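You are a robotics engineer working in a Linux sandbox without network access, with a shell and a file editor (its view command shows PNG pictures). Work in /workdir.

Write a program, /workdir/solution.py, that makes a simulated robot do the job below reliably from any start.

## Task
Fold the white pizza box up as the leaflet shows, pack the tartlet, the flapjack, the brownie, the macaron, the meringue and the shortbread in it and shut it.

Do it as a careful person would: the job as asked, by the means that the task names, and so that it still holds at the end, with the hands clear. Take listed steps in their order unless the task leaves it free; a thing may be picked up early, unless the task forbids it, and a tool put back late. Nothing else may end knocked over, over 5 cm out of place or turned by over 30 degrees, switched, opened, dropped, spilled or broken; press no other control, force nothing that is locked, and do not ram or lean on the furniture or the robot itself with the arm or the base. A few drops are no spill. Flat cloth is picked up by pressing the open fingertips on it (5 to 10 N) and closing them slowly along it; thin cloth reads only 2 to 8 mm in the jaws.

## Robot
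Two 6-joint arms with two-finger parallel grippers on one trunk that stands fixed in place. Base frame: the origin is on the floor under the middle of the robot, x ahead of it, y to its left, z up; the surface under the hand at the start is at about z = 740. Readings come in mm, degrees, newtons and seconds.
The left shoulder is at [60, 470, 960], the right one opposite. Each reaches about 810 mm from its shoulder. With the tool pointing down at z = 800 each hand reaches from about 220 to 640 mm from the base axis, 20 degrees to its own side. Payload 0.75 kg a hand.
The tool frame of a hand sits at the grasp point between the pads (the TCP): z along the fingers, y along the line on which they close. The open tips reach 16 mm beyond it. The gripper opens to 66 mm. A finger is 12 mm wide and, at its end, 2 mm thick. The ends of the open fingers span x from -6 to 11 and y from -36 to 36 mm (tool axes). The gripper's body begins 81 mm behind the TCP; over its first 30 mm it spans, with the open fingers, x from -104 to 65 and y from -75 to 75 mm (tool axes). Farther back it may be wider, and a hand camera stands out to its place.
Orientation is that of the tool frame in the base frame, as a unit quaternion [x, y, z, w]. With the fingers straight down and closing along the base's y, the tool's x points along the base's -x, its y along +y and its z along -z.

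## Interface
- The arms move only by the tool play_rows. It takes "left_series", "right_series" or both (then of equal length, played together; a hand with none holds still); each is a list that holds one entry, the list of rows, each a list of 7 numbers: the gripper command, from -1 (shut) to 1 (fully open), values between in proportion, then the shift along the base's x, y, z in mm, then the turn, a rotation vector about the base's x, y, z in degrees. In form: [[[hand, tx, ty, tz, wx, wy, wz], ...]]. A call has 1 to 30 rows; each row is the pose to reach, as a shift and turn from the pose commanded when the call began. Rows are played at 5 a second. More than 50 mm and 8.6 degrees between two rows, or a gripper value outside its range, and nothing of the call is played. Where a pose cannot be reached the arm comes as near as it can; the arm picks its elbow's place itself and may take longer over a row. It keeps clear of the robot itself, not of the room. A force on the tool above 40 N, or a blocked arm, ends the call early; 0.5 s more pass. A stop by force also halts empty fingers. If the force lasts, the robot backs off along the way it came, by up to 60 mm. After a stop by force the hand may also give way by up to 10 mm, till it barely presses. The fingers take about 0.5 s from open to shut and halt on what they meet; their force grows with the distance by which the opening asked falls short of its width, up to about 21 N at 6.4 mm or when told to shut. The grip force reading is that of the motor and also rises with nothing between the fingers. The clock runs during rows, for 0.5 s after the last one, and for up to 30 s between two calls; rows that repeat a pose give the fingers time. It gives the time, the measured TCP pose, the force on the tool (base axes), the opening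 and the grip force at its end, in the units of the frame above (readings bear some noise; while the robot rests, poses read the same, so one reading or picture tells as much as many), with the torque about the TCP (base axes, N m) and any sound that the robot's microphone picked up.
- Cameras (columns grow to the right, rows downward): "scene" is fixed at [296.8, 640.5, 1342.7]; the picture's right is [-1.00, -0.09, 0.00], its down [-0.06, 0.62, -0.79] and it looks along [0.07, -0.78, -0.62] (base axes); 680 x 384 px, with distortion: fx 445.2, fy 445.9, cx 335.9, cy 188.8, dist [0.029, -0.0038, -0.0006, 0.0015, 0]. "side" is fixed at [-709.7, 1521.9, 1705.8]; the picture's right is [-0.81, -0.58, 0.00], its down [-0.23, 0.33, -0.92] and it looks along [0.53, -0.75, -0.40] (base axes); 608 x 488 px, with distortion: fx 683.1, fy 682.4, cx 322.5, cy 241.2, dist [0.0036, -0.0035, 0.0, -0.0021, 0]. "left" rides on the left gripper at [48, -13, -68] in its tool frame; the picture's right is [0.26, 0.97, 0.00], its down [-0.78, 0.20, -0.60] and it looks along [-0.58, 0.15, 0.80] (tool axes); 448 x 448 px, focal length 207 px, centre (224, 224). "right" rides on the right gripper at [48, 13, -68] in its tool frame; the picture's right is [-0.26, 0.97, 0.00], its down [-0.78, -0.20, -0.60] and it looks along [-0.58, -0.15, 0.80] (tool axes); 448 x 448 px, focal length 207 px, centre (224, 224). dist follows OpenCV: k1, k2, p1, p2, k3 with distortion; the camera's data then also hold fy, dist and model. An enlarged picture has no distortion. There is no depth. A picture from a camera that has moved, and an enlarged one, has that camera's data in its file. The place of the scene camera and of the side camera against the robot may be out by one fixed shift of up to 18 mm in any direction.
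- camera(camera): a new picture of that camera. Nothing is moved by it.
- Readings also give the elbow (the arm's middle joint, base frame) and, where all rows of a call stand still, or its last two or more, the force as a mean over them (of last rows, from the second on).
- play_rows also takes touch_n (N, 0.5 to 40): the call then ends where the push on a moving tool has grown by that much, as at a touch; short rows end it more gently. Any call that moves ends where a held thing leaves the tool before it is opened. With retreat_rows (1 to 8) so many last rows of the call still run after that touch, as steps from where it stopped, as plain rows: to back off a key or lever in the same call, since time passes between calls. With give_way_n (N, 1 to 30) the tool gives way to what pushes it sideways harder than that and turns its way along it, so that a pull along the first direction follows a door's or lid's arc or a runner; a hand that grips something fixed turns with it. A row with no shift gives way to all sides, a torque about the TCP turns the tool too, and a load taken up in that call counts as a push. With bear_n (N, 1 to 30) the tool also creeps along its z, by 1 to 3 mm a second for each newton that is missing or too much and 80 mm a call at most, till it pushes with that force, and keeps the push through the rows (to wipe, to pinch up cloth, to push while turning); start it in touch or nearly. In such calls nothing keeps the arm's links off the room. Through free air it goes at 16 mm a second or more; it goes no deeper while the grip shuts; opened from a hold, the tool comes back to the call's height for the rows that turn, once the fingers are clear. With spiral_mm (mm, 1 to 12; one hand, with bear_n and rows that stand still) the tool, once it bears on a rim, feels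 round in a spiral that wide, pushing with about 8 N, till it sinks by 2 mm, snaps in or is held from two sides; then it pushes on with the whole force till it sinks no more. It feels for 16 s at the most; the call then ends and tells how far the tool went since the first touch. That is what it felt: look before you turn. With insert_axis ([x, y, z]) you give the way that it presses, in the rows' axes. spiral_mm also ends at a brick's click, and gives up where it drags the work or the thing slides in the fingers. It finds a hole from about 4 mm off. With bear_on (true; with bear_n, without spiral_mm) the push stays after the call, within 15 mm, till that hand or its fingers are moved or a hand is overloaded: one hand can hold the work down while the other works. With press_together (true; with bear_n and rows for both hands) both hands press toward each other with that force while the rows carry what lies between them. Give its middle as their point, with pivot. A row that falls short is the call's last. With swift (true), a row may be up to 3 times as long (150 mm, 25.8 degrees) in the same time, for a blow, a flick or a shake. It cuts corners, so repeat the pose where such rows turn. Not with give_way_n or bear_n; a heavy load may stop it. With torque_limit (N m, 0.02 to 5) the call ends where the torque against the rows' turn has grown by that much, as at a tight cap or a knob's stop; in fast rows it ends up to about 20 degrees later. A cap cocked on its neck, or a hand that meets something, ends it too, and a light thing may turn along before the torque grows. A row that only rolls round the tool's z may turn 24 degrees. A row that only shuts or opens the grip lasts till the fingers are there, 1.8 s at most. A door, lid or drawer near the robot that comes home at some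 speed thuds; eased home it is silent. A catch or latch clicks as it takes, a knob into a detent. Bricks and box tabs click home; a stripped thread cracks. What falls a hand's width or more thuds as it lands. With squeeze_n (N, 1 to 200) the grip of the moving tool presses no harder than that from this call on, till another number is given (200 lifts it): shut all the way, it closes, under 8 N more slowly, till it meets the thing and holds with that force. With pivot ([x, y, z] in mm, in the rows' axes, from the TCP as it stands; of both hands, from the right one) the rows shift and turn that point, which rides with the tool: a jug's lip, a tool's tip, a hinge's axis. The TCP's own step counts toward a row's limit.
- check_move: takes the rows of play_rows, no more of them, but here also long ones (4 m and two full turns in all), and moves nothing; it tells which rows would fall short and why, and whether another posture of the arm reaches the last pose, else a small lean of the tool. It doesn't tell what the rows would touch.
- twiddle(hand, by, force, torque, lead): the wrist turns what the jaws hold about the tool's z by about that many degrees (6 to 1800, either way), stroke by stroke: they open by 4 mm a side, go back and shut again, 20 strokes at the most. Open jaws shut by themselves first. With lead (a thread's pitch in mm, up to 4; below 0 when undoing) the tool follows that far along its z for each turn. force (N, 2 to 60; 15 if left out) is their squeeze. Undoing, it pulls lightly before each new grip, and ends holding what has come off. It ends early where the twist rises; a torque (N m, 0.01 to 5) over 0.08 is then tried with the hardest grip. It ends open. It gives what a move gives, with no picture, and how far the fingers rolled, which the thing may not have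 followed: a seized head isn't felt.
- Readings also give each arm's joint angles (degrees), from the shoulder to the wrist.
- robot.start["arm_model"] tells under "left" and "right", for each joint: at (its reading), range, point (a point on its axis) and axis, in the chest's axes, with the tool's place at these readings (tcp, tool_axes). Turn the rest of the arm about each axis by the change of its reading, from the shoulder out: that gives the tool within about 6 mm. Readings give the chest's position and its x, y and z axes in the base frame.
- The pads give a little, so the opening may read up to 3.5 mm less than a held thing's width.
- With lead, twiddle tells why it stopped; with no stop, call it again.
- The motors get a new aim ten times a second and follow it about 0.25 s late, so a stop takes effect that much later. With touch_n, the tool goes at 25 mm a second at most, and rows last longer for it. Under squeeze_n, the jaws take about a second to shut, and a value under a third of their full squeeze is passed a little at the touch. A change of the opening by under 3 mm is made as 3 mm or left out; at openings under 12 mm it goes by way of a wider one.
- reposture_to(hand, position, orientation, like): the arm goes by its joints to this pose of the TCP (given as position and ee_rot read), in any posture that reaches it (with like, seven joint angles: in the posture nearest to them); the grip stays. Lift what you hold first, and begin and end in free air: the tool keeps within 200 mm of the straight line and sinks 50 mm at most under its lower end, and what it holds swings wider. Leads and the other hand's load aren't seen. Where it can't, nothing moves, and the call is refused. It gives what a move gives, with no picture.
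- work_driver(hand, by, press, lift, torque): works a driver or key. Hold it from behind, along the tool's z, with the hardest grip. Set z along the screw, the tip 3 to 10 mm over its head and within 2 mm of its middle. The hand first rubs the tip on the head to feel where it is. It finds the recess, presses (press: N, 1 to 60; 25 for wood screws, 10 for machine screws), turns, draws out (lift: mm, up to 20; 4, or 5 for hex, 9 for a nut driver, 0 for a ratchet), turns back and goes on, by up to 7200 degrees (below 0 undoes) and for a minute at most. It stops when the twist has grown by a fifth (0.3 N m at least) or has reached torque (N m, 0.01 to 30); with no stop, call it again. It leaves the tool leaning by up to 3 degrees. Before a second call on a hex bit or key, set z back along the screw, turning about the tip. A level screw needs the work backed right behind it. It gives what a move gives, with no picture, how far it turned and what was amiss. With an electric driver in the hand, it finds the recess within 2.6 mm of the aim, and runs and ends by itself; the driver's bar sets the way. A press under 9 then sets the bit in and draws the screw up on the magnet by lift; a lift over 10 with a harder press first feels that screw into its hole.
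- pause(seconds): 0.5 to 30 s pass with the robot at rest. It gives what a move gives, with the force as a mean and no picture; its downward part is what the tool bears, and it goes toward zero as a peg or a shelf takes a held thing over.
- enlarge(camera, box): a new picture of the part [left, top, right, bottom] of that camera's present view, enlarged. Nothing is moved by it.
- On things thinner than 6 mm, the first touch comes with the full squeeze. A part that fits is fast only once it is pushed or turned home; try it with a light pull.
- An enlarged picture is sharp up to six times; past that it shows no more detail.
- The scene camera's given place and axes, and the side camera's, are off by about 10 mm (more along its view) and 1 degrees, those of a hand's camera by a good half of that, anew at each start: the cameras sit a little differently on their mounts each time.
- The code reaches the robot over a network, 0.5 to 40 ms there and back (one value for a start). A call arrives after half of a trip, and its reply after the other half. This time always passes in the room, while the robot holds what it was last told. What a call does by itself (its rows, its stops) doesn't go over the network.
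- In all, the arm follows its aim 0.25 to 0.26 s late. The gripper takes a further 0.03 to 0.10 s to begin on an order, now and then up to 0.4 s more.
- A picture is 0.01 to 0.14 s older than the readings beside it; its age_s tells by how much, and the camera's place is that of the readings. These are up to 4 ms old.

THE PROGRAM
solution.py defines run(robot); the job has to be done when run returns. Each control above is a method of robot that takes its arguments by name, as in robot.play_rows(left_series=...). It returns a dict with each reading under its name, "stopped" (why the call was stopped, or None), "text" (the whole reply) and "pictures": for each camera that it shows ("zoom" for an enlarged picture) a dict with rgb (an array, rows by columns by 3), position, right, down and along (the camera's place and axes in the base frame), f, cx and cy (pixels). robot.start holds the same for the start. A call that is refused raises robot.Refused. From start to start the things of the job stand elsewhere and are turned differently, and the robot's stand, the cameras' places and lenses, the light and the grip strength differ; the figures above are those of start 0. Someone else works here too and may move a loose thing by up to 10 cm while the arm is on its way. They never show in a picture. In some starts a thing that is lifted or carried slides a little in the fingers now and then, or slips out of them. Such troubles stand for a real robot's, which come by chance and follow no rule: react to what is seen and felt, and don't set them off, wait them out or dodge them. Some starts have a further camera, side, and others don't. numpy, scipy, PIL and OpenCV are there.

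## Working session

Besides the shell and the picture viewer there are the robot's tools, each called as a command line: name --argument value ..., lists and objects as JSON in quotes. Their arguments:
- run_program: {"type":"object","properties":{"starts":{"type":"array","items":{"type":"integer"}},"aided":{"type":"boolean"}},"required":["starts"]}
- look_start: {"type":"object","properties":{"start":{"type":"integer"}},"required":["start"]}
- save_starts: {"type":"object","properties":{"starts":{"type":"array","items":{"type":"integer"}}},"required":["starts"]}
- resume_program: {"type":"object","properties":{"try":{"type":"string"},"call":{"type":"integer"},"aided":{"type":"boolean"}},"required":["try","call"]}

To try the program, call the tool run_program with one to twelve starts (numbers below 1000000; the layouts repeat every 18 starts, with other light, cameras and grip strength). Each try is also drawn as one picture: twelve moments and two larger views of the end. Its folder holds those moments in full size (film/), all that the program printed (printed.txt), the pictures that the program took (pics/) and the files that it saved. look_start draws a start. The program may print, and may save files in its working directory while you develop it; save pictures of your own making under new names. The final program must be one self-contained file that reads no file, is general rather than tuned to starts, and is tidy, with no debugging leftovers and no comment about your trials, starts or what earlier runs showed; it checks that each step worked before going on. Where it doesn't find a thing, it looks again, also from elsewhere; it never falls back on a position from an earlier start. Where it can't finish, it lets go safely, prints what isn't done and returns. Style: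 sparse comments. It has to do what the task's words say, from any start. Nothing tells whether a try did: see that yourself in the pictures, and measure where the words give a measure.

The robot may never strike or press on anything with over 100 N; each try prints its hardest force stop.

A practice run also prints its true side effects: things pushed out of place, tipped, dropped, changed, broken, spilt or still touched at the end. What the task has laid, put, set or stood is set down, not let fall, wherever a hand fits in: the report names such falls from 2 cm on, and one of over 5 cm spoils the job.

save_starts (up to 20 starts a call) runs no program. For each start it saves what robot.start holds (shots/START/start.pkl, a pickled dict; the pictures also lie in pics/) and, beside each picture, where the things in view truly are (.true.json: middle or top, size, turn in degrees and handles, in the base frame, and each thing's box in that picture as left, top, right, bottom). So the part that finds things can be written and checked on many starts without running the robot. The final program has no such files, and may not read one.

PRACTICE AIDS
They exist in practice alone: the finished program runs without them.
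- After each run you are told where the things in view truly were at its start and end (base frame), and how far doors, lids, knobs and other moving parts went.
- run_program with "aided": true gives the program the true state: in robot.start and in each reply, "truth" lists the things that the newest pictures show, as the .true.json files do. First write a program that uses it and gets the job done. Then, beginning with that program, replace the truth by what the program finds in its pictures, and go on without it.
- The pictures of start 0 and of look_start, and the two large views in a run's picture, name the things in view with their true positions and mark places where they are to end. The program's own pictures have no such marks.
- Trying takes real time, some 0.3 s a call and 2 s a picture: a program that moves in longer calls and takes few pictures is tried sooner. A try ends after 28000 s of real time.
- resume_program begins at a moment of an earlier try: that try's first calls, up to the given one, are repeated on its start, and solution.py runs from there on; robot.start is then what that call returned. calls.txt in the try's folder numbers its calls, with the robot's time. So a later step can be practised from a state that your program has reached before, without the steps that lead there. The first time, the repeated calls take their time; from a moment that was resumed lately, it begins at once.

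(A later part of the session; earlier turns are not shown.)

```bash
cd /workdir && ls p && wc -l p/* && cat mk.py && cat p/i_front.py
```

```text
a_geo.py
b_box.py
c_arm.py
d_see.py
e_cal.py
e_food.py
f_room.py
g_bench.py
h_fold.py
i_front.py
j_lid.py
k_pack.py
y_run.py
   100 p/a_geo.py
   127 p/b_box.py
   248 p/c_arm.py
   268 p/d_see.py
    55 p/e_cal.py
    67 p/e_food.py
   106 p/f_room.py
   319 p/g_bench.py
   241 p/h_fold.py
   136 p/i_front.py
   175 p/j_lid.py
   209 p/k_pack.py
    89 p/y_run.py
  2140 total
"""python3 mk.py [last=N] [RUN_startS:CALL ...] [extra.py]  -> solution.py with the development wrapper"""
import sys,glob,pickle
src=''.join(open(f).read() for f in sorted(glob.glob('/workdir/p/[a-y]_*.py')))+open('/workdir/dbg.py').read()
last=99; res=[]
for a in sys.argv[1:]:
    if a.startswith('last='): last=int(a[5:])
    elif a.endswith('.py'): src+=open(a).read()
    else:
        d,c=a.split(':'); sn=pickle.load(open(f'/workdir/runs/{d}/log.pkl','rb'))[0]
        if c[0]=='s': c=min(k for k in sn if pickle.loads(sn[k])[0]>=int(c[1:]))
        c=max(k for k in sn if k<=int(c)); res.append(sn[c]); print(d,'call',c,'step',pickle.loads(sn[c])[0])
src+=f'LAST={last}\nRESUME={res!r}\n'
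compile(src,'solution.py','exec'); open('/workdir/solution.py','w').write(src)


# ---------------------------------------------------------------- the double front wall

PIN = tip_pose((-15, 45, CARD + 1.7), rot(-X * 20) @ down(100))
RIM = tip_pose((-76, -99.5, 52), rot(-Y * 12) @ rot(-X * 15) @ down(100))
ROLL_OVER = [(24, 74, 30, 30), (34, 63, 30, 42), (38, 50, 30, 48), (39, 44, 28, 48), (34, 34, 26, 46), (32, 28, 20, 42),
             (28, 22, 14, 36), (24, 16, 8, 30), (20, 12, 2, 24), (14, 10, 0, 18), (11, 10, 0, 12)]
LIFTED, SPRUNG = {'front': 35, 'rim': 5, 'inner': 8}, {'front': 52, 'rim': 38, 'inner': 64}
LATCHED = {'front': 90, 'rim': 79, 'inner': 100.5}
SQUARED = {'near wall': 88.7, 'far wall': 88.7, 'near front ear': 89.6, 'far front ear': 89.6}
INNER, OUTER = -1, 1


class Front:
    """The left hand raises the front wall and rolls the inner wall over it, while the right holds the box down.
    A stance is one fingertip's y (from the front crease) and z, and the hand's tilt and opening."""

    def __init__(self, bench):
        self.bench, self.hand, self.holder = bench, bench.left, bench.right
        self.x, self.finger, self.level = 15, OUTER, 0
        self.lookout = self.pose(-90, 150, 20, 65)
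        self.lift_needs = [(self.holder, PIN)] + [(self.hand, self.pose(y, z, 27, 60)) for y, z in ((-112, 1), (-18, 44))]
        self.x, self.finger = 52, INNER
        self.pinch = self.pose(9, 10, 0, 8.6, 27)
        self.needs = [(self.holder, PIN), (self.holder, RIM), (self.hand, self.pinch), (self.hand, self.pose(*ROLL_OVER[-1]))]

    def pose(self, y, z, tilt, opening, lean=0):
        R = rot(X * tilt) @ rot(Y * lean) @ down(180)
        return tip_pose((self.x, y - 106.6, z + self.level), R, self.finger * opening / 2)

    @property
    def tip(self):
        return self.hand.tip(self.finger)[1:] + (106.6, -self.level)

    def begin(self, x, finger, *stance):
        self.x, self.finger, self.stance = x, finger, np.array(stance, float)
        self.holder.press(PIN, 25, 60)
        self.hand.fly(self.pose(*stance), stance[3])
        self.hand.land(self.pose(*stance))

    def follow(self, stances, push=None, gain=0):
        """Goes through the stances; with a gain, it pushes the harder next time the more the fingertip lags."""
        path, self.push = [], self.push if push is None else np.array(push, float)
        for stance in stances:
            stance = np.r_[stance, self.stance[len(stance):]]
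            n = int(max(1, *np.ceil(abs(stance - self.stance) / (7, 7, 5, 10))))
            path += list(np.linspace(self.stance, stance, n + 1)[1:])
            self.stance = stance
        self.hand.play([self.pose(*s) for s in path], [s[3] for s in path], (.001, *self.push), finger=self.finger)
        self.push = np.clip(self.push + gain * (self.stance[:2] - self.tip), -12, 12)

    def lift(self):
        """Wipes the front edge upward till it stands off the table, then gets under it and creases the front wall."""
        self.begin(15, OUTER, -110, 8, 27, 60)
        self.follow([(-110, 1)] * 2, (0, -7))
        self.level += self.tip[1] - 1
        for k in range(4):
            self.follow([(-105, 1), (-96, 1), (-96, 1)], (4, -7))
            self.follow([(-94, 1)] * 2, (8, -5))
            if self.tip[0] > -93:
                self.follow([(-80, 2), (-66, 6)], (6, -2))
                self.follow([(-56, 16), (-46, 28), (-30, 40), (-18, 44), (-18, 44)], (5, 3))
                self.follow([(-50, 40), (-90, 40)], (0, 0))
                break
            self.follow([(-99, 3), (-99, 6), (-98.5, 10), (-98, 14), (-97, 18), (-95, 22), (-92, 26), (-88, 30),
                         (-86 - k, 33)], (9, 0))
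            self.bench.pause(3)
            self.follow([(-100, 20), (-110, 8)], (0, 0))
            self.follow([(-110, 1)] * 2, (0, -7))
        self.hand.go(self.pose(-125, 70, 27, 60))

    def roll_over(self):
        angles, rest = self.bench.angles, ROLL_OVER
        if angles['rim'] + angles['inner'] < 60:
            self.begin(52, INNER, -104, 32, 30, 0)
            self.follow([(-75, 38), (-55, 52), (-35, 64), (-15, 76)], (3, 0))
            self.follow([(0, 80), (12, 80, 30, 14)], gain=.7)
        else:
            self.begin(52, INNER, -20, 82, 40, 65)
            self.follow([(10, 72), (47, 77)], (2, 0))
            rest = ROLL_OVER[2:]
        for stance in rest:
            self.follow([stance], gain=.5)

    def latch(self):
        """Pinches the two walls together, and presses on their top till the tabs click; tells whether they did."""
        hand, holder, clicks = self.hand, self.holder, 0
        hand.play([self.pose(9, 10, 0, 8.6)] * 6, 0, (0, 0, -2), squeeze_n=10)
        if hand.arm.width > 11.5:
            raise Blocked('the inner wall is not down')
        hand.go(self.pinch, turn=4, hold=1)
        holder.arm.rise(8)
        holder.go(shift(z=80) @ PIN, 0)
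        rim = shift(y=np.clip(hand.pose[1, 3] + 103.7, -5, 5)) @ RIM
        holder.go(shift(z=30) @ rim)
        holder.land(shift(z=9) @ rim)
        for force in (12, 22, 27, 31):
            clicks += holder.go(rim, push=-force * Z, hold=1)['text'].count('click')
            if clicks > 1:
                break
        holder.go(shift(z=20) @ rim)
        holder.go(shift(z=100) @ PIN)
        hand.go(self.pose(20, 14, 0, 34, 10), 34, hold=1, squeeze_n=200)
        hand.go(self.pose(26, 100, 0, 50), 50, step=18)
        return clicks > 0

    def fold(self):
        bench = self.bench
        for _ in range(10):
            if bench.angles['front'] > 82 and bench.angles['rim'] + bench.angles['inner'] > 160:
                return bench.settle({**LATCHED, **SQUARED})
            flat = bench.angles['front'] < 20
            bench.ready(self.hand, self.lookout, *((self.lift_needs, self.needs) if flat else (self.needs,)))
            before = {name: bench.angles[name] for name in LATCHED}
            try:
                if flat:
                    self.lift()
                    likely, otherwise = LIFTED, before
                else:
                    self.roll_over()
                    likely, otherwise = (LATCHED, SPRUNG) if self.latch() else (SPRUNG, LATCHED)
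                self.holder.clear()
            except Blocked:
                self.holder.back_off(60)
                self.hand.back_off(60)
                likely, otherwise = (before, SPRUNG) if flat else (SPRUNG, LATCHED)
            for name, doubt in (('front', 8), ('rim', 2), ('inner', 10)):
                bench.expect(name, likely[name], doubt)
            for name, angle in SQUARED.items():
                bench.expect(name, angle if likely is LATCHED else angle - 4, 3)
            bench.pose_doubt = (10, 3)
            self.holder.park()
            self.hand.visit(self.lookout, 65)
            bench.sight(self.hand, otherwise)
        raise Failed('the front wall would not latch')
```

```bash
cd /workdir && cat p/g_bench.py && cat p/c_arm.py
```

```text
# ---------------------------------------------------------------- the bench: both arms and the box

PARKED = {'left': frame(down(), (300, 330, 1030)), 'right': frame(down(), (310, -480, 1050))}
SEARCH = [frame(rot(-Y * lean) @ down(yaw), (x, y, 1050)) for x, y, yaw, lean in
          [(330, -220, 0, 0), (330, -350, 60, 0), (350, -150, -30, 15), (330, -300, 0, 20)]]
TRAY_VIEWS = [(440, 180, 0), (460, 130, -60), (380, 220, 40), (540, 200, -30), (360, 100, -90), (480, 300, 0)]
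ENOUGH, PLENTY = 6, 26    # mm of margin to go on working, and to aim for in placing the box


class Hand:
    """An arm that is moved in the box's frame."""

    def __init__(self, bench, name):
        self.bench, self.arm = bench, Arm(bench.link, name)

    @property
    def pose(self):
        return inv(self.bench.box) @ self.arm.pose

    @property
    def goal(self):
        return inv(self.bench.box) @ self.arm.goal

    def tip(self, finger):
        return apply(self.pose, Y * finger * self.arm.width / 2)

    def roll(self, T):
        return abs(self.arm.roll(self.bench.box @ T))

    def play(self, poses, openings=None, push=(0, 0, 0), **options):
        box = self.bench.box
        return self.arm.play([box @ T for T in poses], openings, np.asarray(push) @ box[:3, :3].T, **options)

    def go(self, T, opening=None, push=(0, 0, 0), **options):
        box = self.bench.box
        return self.arm.go(box @ T, opening, push=box[:3, :3] @ push, **options)

    def clear(self, height=70):
        """Straight up, till all of the hand is that high over the table."""
        short = TABLE + height - apply(self.arm.goal, HAND)[:, 2].min()
        if short > 5:
            self.arm.rise(short, step=25)

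    def headroom(self, T):
        """How high the hand has to be on its way to the pose to pass over the box."""
        points = edge_points(stacked(self.bench.angles, (0, 0, 0)), slice(None))
        way = np.linspace(apply(self.goal, -50 * Z), apply(T, -50 * Z), 12)
        near = np.linalg.norm((points - way[:, None])[..., :2], axis=-1).min(0) < 130
        return max(70, points[near, 2].max(initial=0) - TABLE + 18)

    def fly(self, T, opening=None):
        """To the pose, or to above it if it is low."""
        height = self.headroom(T)
        self.clear(height)
        self.arm.fly(self.bench.box @ shift(z=max(0, height - apply(T, HAND)[:, 2].min())) @ T, opening)

    def visit(self, T, opening=None):
        self.fly(T, opening)
        if gap(self.goal, T)[0] > 5:
            self.go(T)

    def view(self, target, distance, roll=0, aim=18):
        """Goes to where the camera sees a point of the base frame."""
        self.fly(inv(self.bench.box) @ self.bench.room.vantage(self.arm, np.asarray(target), distance, roll=roll, aim=aim), 66)

    def press(self, T, force, opening=0):
        self.fly(T, opening)
        self.land(shift(z=9) @ T, tries=1)
        self.go(T, push=-.6 * force * Z, hold=1)
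        self.go(T, push=-np.clip(1.6 * force - self.arm.force[2], .6 * force, 1.2 * force) * Z, hold=1)

    def land(self, T, opening=None, tries=2):
        self.go(T, opening, step=18)
        self.arm.settle(tries)

    def park(self):
        if gap(self.arm.goal, PARKED[self.arm.name])[0] > 20:
            self.fly(inv(self.bench.box) @ PARKED[self.arm.name])

    def back_off(self, opening=None):
        """After a stop: lets go, and leaves along the fingers and upward."""
        for _ in range(3):
            try:
                self.arm.grip(self.arm.opening if opening is None else opening, 3)
                self.arm.go(shift(z=25) @ self.arm.goal @ shift(z=-25), step=12)
                self.clear()
                return self.arm.resync()
            except (Blocked, self.bench.link.robot.Refused):
                pass


class Bench:
    def __init__(self, robot):
        self.link = Link(robot)
        self.right, self.left = Hand(self, 'right'), Hand(self, 'left')
        self.angles, self.doubts = dict.fromkeys(NAMES[1:], 0), {}
        self.pastries, self.packed = {}, {}    # x, y and yaw: in the base frame, and in the box's
        self.pose, self.pose_doubt, self.room = np.array([400, -200, 180]), (6, 2), None
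        self.seen_at = None

    @property
    def box(self):
        return on_table(self.pose)

    def other(self, hand):
        return self.left if hand is self.right else self.right

    def pause(self, seconds):
        self.link('pause', seconds=seconds)

    def find_box(self):
        arm = self.right.arm
        for T in [None] + SEARCH:
            if T is None:
                view = View(arm, self.link.robot.start['pictures']['right'])
            else:
                arm.fly(T)
                view = arm.look()
            sighting = rough_sighting(view, None, 15)
            if sighting and (T is not None or self.room is None):
                self.pose = fit_errors([arm], [sighting], sighting.pose)[0]
                self.room = Room(self.pose)
                return
        raise Failed('the flat box was not found')

    def calibrate(self):
        """Measures each arm's errors from many views of the flat blank; begins anew if the blank was moved."""
        arms = [self.right.arm, self.left.arm]
        for _ in range(4):
            for arm in arms:
                arm.calibrate(np.zeros(18))
            self.left.park()
            self.find_box()
            sightings = []
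            for hand, other, vantages in ((self.right, self.left, VANTAGES['right'][:-1]),
                                          (self.left, self.right, VANTAGES['left']),
                                          (self.right, self.left, VANTAGES['right'][-1:])):
                other.park()
                for k, (point, distance, lean, roll) in enumerate(vantages):
                    try:
                        hand.arm.fly(self.room.vantage(hand.arm, apply(self.box, (*point, 0)), distance, lean, roll),
                                     36 if k % 2 else 66)
                    except Blocked:
                        hand.back_off()
                    sighting = rough_sighting(hand.arm.look(), self.pose, 15 if k < 3 else 6)
                    if sighting:
                        sightings.append(sighting)
                        self.pose, misfit = fit_errors(arms, sightings, self.pose)
                        if misfit.max() > 25:
                            break
                if not sightings or misfit.max() > 25:
                    break
            else:
                if min(sum(s.view.arm is arm for s in sightings) for arm in arms) > 4 and np.median(misfit) < 6:
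                    return self.room.survey([s.view for s in sightings], self.pose)
        raise Failed('the arms could not be calibrated')

    def find_pastries(self, names):
        self.right.park()
        found = {}
        for x, y, roll in TRAY_VIEWS:
            self.left.view((x, y, TABLE), 360, roll, 12)
            view = self.left.arm.look()
            for name in names:
                place = None if name in found else find_pastry(view, name, (460, 180), 260)
                if place is not None:
                    found[name] = place
            if len(found) == len(names):
                break
        for name, place in found.items():
            self.note(name, place)
        if len(found) < len(names):
            raise Failed('not found: ' + ', '.join(set(names) - set(found)))

    def note(self, name, place, packed=True):
        own = np.r_[apply(inv(self.box), (*place[:2], 0))[:2], place[2] - self.pose[2]]
        self.pastries[name] = np.array(place)
        self.packed.pop(name, None)
        if packed and abs(own[:2]).max() < 80:
            self.packed[name] = own

    def places(self):
        packed = {name: np.r_[apply(self.box, (*own[:2], 0))[:2], own[2] + self.pose[2]] for name, own in self.packed.items()}
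        return {**self.pastries, **packed}

    def check_packed(self):
        """Looks into the box, and for what isn't seen there, round it."""
        missing = list(self.packed)
        for target, within in ((self.pose, 20), ((*self.room.tray[:2, 3], 0), 220)):
            self.left.view((*target[:2], TABLE), 300, aim=12)
            view = self.left.arm.look()
            for name in list(missing):
                place = find_pastry(view, name, self.places()[name] if target is self.pose else target, within)
                if place is not None:
                    self.note(name, place)
                    missing.remove(name)
            if not missing:
                return

    def let_go(self):
        for hand in (self.left, self.right):
            hand.back_off(max(hand.arm.width + 8, 20))
        for hand in (self.left, self.right):
            try:
                hand.park()
            except Blocked:
                hand.back_off()

    def expect(self, name, angle, doubt):
        self.angles[name], self.doubts[name], self.seen_at = angle, doubt, None

    def settle(self, angles):
        """For creases that the box's own shape now fixes."""
        self.angles.update(angles)
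        self.doubts = {name: doubt for name, doubt in self.doubts.items() if name not in angles}

    def glance(self, hand, otherwise=None, enough=.66):
        """Measures the box's pose and creases from where the hand is; tells whether it could.
        otherwise: the angles that are likely if the last move went wrong."""
        view, best = hand.arm.look(), None
        wide = {name: max(doubt, 8) for name, doubt in self.doubts.items()}
        for doubts, pose_doubt in ((self.doubts, self.pose_doubt), (wide, self.pose_doubt), (self.doubts, (42, 7))):
            for change in [{}] + [otherwise] * bool(otherwise):
                sighting = Sighting(view, self.pose, {**self.angles, **change}, doubts, pose_doubt)
                if best is None or sighting.score() > best.score() + 4:
                    best = sighting
            if best.agreement() > .84:
                break
        if best.agreement() > enough:
            self.pose, self.angles, self.pose_doubt, self.seen_at = best.pose, best.angles, (6, 2), hand.arm.goal
            self.doubts = {name: np.clip(best.doubt[name], 1, doubt) for name, doubt in self.doubts.items()}
        return best.agreement() > enough

    def sight(self, hand, otherwise=None):
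        """Like glance, but looks from elsewhere if the box isn't seen."""
        if self.glance(hand, otherwise):
            return
        self.other(hand).park()
        for roll, enough in ((0, .66), (70, .62), (-70, .58), (20, .52)):
            hand.view(self.box[:3, 3], 330, roll)
            if self.glance(hand, otherwise, enough):
                return
        raise Failed('the box was lost from sight')

    def ready(self, hand, lookout, needs, wishes=()):
        """Places the box so that the hands can take the poses needed, and sees it from the lookout."""
        seen, useless = self.seen_at is hand.arm.goal and gap(hand.pose, lookout)[0] < 35, []
        for _ in range(5):
            before, grip = self.pose, self.place(needs, wishes, useless)
            if grip is None and seen:
                return
            self.other(hand).park()
            hand.visit(lookout, 65)
            self.sight(hand)
            seen = True
            if grip is not None and np.linalg.norm(self.pose - before) < 6:
                useless.append(grip)

    def margin(self, needs, boxes):
        return np.min([self.room.work_margin(hand.arm, boxes @ T) for hand, T in needs], 0)

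    def grips(self):
        """Poses in which the right hand can move the box: pinching a side wall, or, without turning, pressing on the base."""
        walls = [tip_pose((x, y, 30), down(-90)) for name, x in (('near wall', 103), ('far wall', -103))
                 if self.angles[name] > 78 for y in (0, -55, 55) if y <= 0 or self.angles['back'] < 20]
        presses = [] if self.packed else [tip_pose((x, -10, CARD), down(-90)) for x in (0, -35, 35)]
        return [T for T in walls + presses if self.margin([(self.right, T)], self.box) > 0]

    def place(self, needs, wishes, useless):
        """Moves the box if it is needed and helps; then gives the grip that it used."""
        now = min(self.margin(needs, self.box), self.room.box_margin(self.box, self.angles) + 5)
        grips = [T for T in self.grips() if all(gap(T, other)[0] > 1 for other in useless)]
        if now > ENOUGH or not grips:
            return None
        poses = np.stack(np.meshgrid(np.arange(240, 570, 10), np.arange(-420, 10, 10),
                                     np.r_[self.pose[2], np.arange(150, 206, 6)], indexing='ij'), -1).reshape(-1, 3)
        boxes = np.array([on_table(pose) for pose in poses])
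        turn = abs(poses[:, 2] - self.pose[2])
        held = np.array([np.minimum(self.margin([(self.right, T)], boxes), 20) - (200 * (turn > 0) + 10) * (T[2, 3] < 10)
                         for T in grips])
        margin = np.min([self.margin(needs, boxes), self.room.box_margin(boxes, self.angles), held.max(0) + 20], 0)
        score = np.minimum(margin, PLENTY) - .02 * np.linalg.norm(poses[:, :2] - self.pose[:2], axis=1) - .08 * turn
        if wishes:
            score += .25 * np.clip(self.margin(wishes, boxes), -100, PLENTY)
        for k in np.argsort(-score)[:300]:
            way = np.array([on_table(self.pose + t * (poses[k] - self.pose)) for t in (0, .25, .5, .75, 1)])
            free = self.room.box_margin(way, self.angles)
            if margin[k] > now + 6 and free.min() > min(free[0], free[-1], 5) - 4:
                self.move_box(grips[held[:, k].argmax()], poses[k])
                return grips[held[:, k].argmax()]
        return None

    def move_box(self, grip, target):
        hand, pressing = self.right, grip[2, 3] < 10
        self.left.park()
        hand.fly(shift(z=90) @ grip, 64 if pressing else 36)
        if self.seen_at is None or self.pose_doubt[0] > 6:
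            self.sight(hand)
            hand.fly(shift(z=90) @ grip, 64 if pressing else 36)
        way = target - self.pose
        n = int(max(np.linalg.norm(way[:2]) / 12, abs(way[2]) / 2)) + 1
        path = [on_table(self.pose + min(k / n, 1) * way) @ grip for k in range(1, n + 2)]
        try:
            if pressing:
                hand.go(shift(z=8) @ grip, step=18)
                hand.go(grip, push=-14 * Z, hold=1)
                hand.arm.play(path, push=np.r_[6 * way[:2] / np.linalg.norm(way[:2]), -14])
                hand.arm.rise(8, hold=1)
            else:
                hand.land(grip, tries=1)
                hand.arm.grip(0, 4)
                hand.arm.play(path)
                hand.arm.grip(30, 3)
        except Blocked:
            hand.back_off(36)
        self.pose, self.pose_doubt, self.seen_at = target, (20, 4), None
        hand.clear()


# ---------------------------------------------------------------- the arms

JOINTS = [0, 1, 3, 4, 5, 6]
STIFFNESS = np.array([1.5, 4.8, 4.0, 1.0, 1.9, .3])    # N m per degree
SAG = np.array([0, -.14, -.16, -.7, -.4, 0])           # degrees per N m of own weight
FRICTION = np.array([.26, .17, .2, .22, .18, .33])     # degrees
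LOAD_FRICTION = np.array([0, .078, .11, 0, 0, 0])      # degrees per N m
TIPS = shift(3, 0, 16)    # a hand's pose is that of the point between its fingertips
WRIST, NEAREST, REACH, ELBOW_BEND = 216, 150, 592, 13


class Chain:
    def __init__(self, start, name):
        model = start['arm_model'][name]
        chest = frame(Rotation.from_matrix(np.array(start['chest axes']).T).as_matrix(), start['chest position'])
        self.at, self.range = np.array(model['at'])[JOINTS], np.array(model['range'])[JOINTS]
        self.points = apply(chest, model['point'])[JOINTS]
        axes = np.array(model['axis'])[JOINTS] @ chest[:3, :3].T
        self.axes = axes / np.linalg.norm(axes, axis=1)[:, None]
        self.tool = chest @ frame(Rotation.from_matrix(np.array(model['tool_axes']).T).as_matrix(), model['tcp'])
        self.shoulder, self.range[2, 0] = self.points[1], ELBOW_BEND

    def links(self, q):
        T, points, axes = np.eye(4), [], []
        for point, axis, turn in zip(self.points, self.axes, q - self.at):
            points.append(T[:3, :3] @ point + T[:3, 3])
            axes.append(T[:3, :3] @ axis)
            T = T @ about(point, axis * turn)
        return T @ self.tool, np.array(points), np.array(axes)

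    def pose(self, q):
        return self.links(q)[0]

    def jacobian(self, q):
        T, points, axes = self.links(q)
        return T, np.vstack([np.radians(np.cross(axes, T[:3, 3] - points)).T, axes.T])

    def weight(self, q):
        T, p, axes = self.links(q)
        mass = np.array([.79, .32, .41, .12, .62])
        centre = np.array([.3 * p[1] + .7 * p[2], .65 * p[2] + .35 * p[4], .17 * p[2] + .83 * p[4],
                           *apply(T, [(0, 0, -160), (-25, 0, -100)])])
        arm = np.einsum('jk,k,jki->ji', np.triu(np.ones((6, 5)), -1), mass, centre[None] - p[:, None])
        return 9.81e-3 * (arm[:, 0] * axes[:, 1] - arm[:, 1] * axes[:, 0])

    def solve(self, T, q):
        q, weights = np.array(q, float), np.array([1, 1, 1, 3, 3, 3])
        for _ in range(40):
            now, J = self.jacobian(q)
            e, J = delta(now, T), J * weights[:, None]
            for _ in range(2):
                d = np.linalg.solve(J.T @ J + .02 * np.eye(6), J.T @ (e * weights))
                J = J * (np.clip(q + 1e-3 * np.sign(d), *self.range.T) != q)
            if abs(d).max() < .004:
                break
            q = np.clip(q + d * min(1, 15 / abs(d).max()), *self.range.T)
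        return q


class Link:
    """Passes calls to the robot and keeps its last readings."""

    def __init__(self, robot):
        self.robot, self.last, self.arms = robot, robot.start, []

    def __call__(self, control, **arguments):
        reply = getattr(self.robot, control)(**arguments)
        if 'right_position' in reply:
            self.last = reply
        return reply


class Arm:
    """Moves the true tool: undoes the joints' offsets, and leads the soft joints by their sag, friction and load."""

    def __init__(self, link, name):
        self.link, self.name = link, name
        link.arms.append(self)
        self.chain = Chain(link.last, name)
        self.shoulder = self.chain.shoulder
        self.nominal_mount = inv(self.read() @ TIPS) @ camera_pose(link.last['pictures'][name])
        self.calibrate(np.zeros(18))
        self.opening, self.trim, self.slip = self.width, np.zeros((2, 6)), np.zeros(6)
        self.command, self.goal, self.planned = self.read(), self.pose, self.joints
        self.synced = self.loaded = False

    def calibrate(self, errors):
        self.errors, self.offsets = errors, errors[:6]
        self.base = shift(*errors[6:9]) @ about(self.shoulder, errors[9:12])
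        self.mount = nudge(self.nominal_mount, errors[12:])

    def read(self):
        last = self.link.last
        return frame(Rotation.from_quat(last[self.name + '_ee_rot']).as_matrix(), last[self.name + '_position'])

    @property
    def joints(self):
        q = np.array(self.link.last[self.name + '_joint angles'])[JOINTS]
        T, J = self.chain.jacobian(q)
        return q + np.linalg.solve(J.T @ J + np.eye(6), J.T @ delta(T, self.read()))

    @property
    def pose(self):
        return self.pose_at(self.joints)

    @property
    def width(self):
        return self.link.last[self.name + '_width']

    @property
    def force(self):
        return np.array(self.link.last[self.name + '_ft_force'])

    @property
    def balls(self):
        """Balls (centre, radius) that cover the hand and the forearm."""
        hand = np.array([(-.08 * h, side * (self.width / 2 + 1 + .2 * h), -h, 7 + .3 * h)
                         for side in (1, -1) for h in (3, 12, 24, 38, 56, 78)]
                        + [(0, 42, -110, 45), (0, -42, -110, 45), (50, 0, -100, 42), (-62, 0, -128, 58), (0, 0, -165, 55)])
        forearm = np.linspace(apply(self.pose, (0, 0, -WRIST)), self.link.last[self.name + '_elbow'], 6)
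        return np.r_[np.c_[apply(self.pose, hand[:, :3]), hand[:, 3]], np.c_[forearm, np.full(6, 55)]]

    def pose_at(self, q):
        return self.base @ self.chain.pose(q + self.offsets) @ TIPS

    def misread(self, T):
        """How far from its true place the robot takes the hand to be, near that pose."""
        return (self.chain.pose(self.posture(T)) @ TIPS - T)[:3, 3]

    def joints_for(self, T, near):
        return self.chain.solve(inv(self.base) @ T @ inv(TIPS), near + self.offsets) - self.offsets

    def roll(self, T):
        wrist = apply(T, (0, 0, -WRIST))
        return wrap(heading(wrist - self.shoulder) - heading((T[1, 1] - T[0, 0], -T[1, 0] - T[0, 1])))

    def posture(self, T):
        sign = self.chain.axes[0, 2]
        bearing = heading(apply(T, (0, 0, -WRIST)) - self.shoulder)
        return self.joints_for(T, np.array([sign * bearing, 20, 80, 0, 80, np.clip(sign * self.roll(T), -170, 170)]))

    def slack(self, T, plain=False):
        """How far the wrist is from the limits of its reach and of its bend, for one pose or many.
        plain: it has to bend downward, so that no way between such poses flips it."""
        tool = T[..., :3, 2]
        wrist = T[..., :3, 3] - WRIST * tool - self.shoulder
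        far, out = np.linalg.norm(wrist, axis=-1), np.linalg.norm(wrist[..., :2], axis=-1)
        forearm = np.arctan2(wrist[..., 2], out) - np.arccos(np.minimum(far / 606, 1))
        turned = ((wrist * tool)[..., :2].sum(-1) / out + 1j * tool[..., 2]) * np.exp(-1j * forearm)
        bend = np.degrees(np.arccos(np.clip(turned.real, -1, 1)))
        return np.min([REACH - far, out - NEAREST, 4 * (bend - 12), 4 * (122 - bend), -500 * turned.imag + 500 * (not plain)], 0)

    def resync(self):
        """Gives the robot a known commanded pose again; only in free air."""
        target = shift(z=6) @ self.read()
        like = np.insert(self.posture(self.pose), 2, 0)
        like[6] += 360 * np.round((self.joints[5] - like[6]) / 360)
        self.link('reposture_to', hand=self.name, position=target[:3, 3].tolist(),
                  orientation=Rotation.from_matrix(target[:3, :3]).as_quat().tolist(),
                  like=like.tolist())
        self.command, self.synced, self.loaded, self.goal = target, True, False, self.pose

    def lead(self, q, torque=0):
        weight = self.chain.weight(q)
        return SAG * weight + (FRICTION + LOAD_FRICTION * abs(weight - torque)) * self.slip + torque / STIFFNESS

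    def play(self, poses, openings=None, push=(0, 0, 0), finger=0, **options):
        """Follows the poses, pushing with the given force at the given fingertip (-1, 0 or 1)."""
        push = np.broadcast_to(np.asarray(push, float), (len(poses), 3))
        openings = np.broadcast_to(np.clip(self.opening if openings is None else openings, 0, 66), len(poses))
        loaded, before = bool(push.any()), self.joints
        q = self.planned if loaded and self.loaded else before
        rows, last, travel = [], self.command, np.zeros(6)
        limit = np.array([48, 8.3]) * (3 if options.get('swift') else 1)
        for T, force, opening in zip(poses, push, openings):
            d = self.joints_for(T, q) - q
            q, travel = q + d, np.where(travel * d < 0, 0, travel) + d
            self.slip = np.sign(d) + (self.slip - np.sign(d)) * np.exp(-abs(d) / (.25 if loaded else .06))
            J = self.chain.jacobian(q)[1]
            moment = np.cross(T[:3, :3] @ apply(TIPS, Y * finger * opening / 2), force)
            torque = (np.degrees(J[:3].T @ force) + J[3:].T @ moment) / 1000
            aim = q + self.lead(q, torque) + self.trim[0] * (1 - self.slip) / 2 + self.trim[1] * (1 + self.slip) / 2
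            target = self.chain.pose(aim)
            n = int(max(1, *np.ceil(gap(last, target) / limit)))
            rows += [(blend(last, target, k / n), self.opening + (opening - self.opening) * k / n)
                     for k in range(1, n + 1)]
            last, self.opening = target, float(opening)
        self.planned, self.goal, self.loaded = q, poses[-1], loaded
        self.send(rows, options)
        if not loaded:
            q = self.joints
            if abs(q - self.planned).max() > 15:
                self.lose('astray')
            self.trim *= np.exp(-abs(q - before) / 30)
            miss = np.clip(aim - q - self.lead(q), -1, 1)
            for k, way in enumerate((-1, 1)):
                self.trim[k] += np.where((self.slip * way > .7) & (travel * way > .08), .7 * (miss - self.trim[k]), 0)
        return self.link.last

    def send(self, rows, options):
        for k in range(0, len(rows), 30):
            series = [[w / 33 - 1, *delta(self.command, T).tolist()] for T, w in rows[k:k + 30]]
            reply = self.link('play_rows', **{self.name + '_series': [series]}, **options)
            self.command = rows[k:k + 30][-1][0]
            if reply['stopped'] or 'measured one' in reply['text']:
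                self.lose(reply['stopped'] or 'out of reach')

    def lose(self, why):
        for arm in self.link.arms if self.link.last['stopped'] else [self]:
            arm.command, arm.planned, arm.goal = arm.read(), arm.joints, arm.pose
            arm.synced = arm.loaded = False
        raise Blocked(f'{self.name} arm: {why}')

    def grip(self, opening, rows, squeeze=200):
        """Moves the fingers alone."""
        self.opening = float(np.clip(opening, 0, 66))
        self.send([(self.command, self.opening)] * rows, {'squeeze_n': squeeze})

    def go(self, T, opening=None, step=30, turn=7, hold=0, **options):
        n = int(max(1, *np.ceil(gap(self.goal, T) / (step, turn))))
        return self.play([blend(self.goal, T, min(k / n, 1)) for k in range(1, n + 1 + hold)], opening, **options)

    def rise(self, height, **options):
        return self.go(shift(z=height) @ self.goal, **options)

    def fly(self, T, opening=None, speed=2):
        """A move in free air: straight for the tool, and by the joints for its turn."""
        if not self.synced:
            self.resync()
        start, q = self.pose, self.joints
        turn = self.posture(T) - q
        n = int(max(abs(turn).max() / 7.5, gap(start, T)[0] / 35) / speed) + 1
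        poses = [frame(self.pose_at(q + t * turn)[:3, :3], start[:3, 3] + t * (T[:3, 3] - start[:3, 3]))
                 for t in np.arange(1, n + 1) / n]
        self.play(poses, opening, **({'swift': True} if speed > 1 else {}))

    def settle(self, tries=2, tolerance=1):
        for _ in range(tries):
            miss = gap(self.pose, self.goal)
            if miss[0] < tolerance and miss[1] < .4 * tolerance:
                break
            self.play([self.goal])

    def look(self):
        self.link('pause', seconds=.7)
        return View(self, self.link('camera', camera=self.name)['pictures'][self.name])
```

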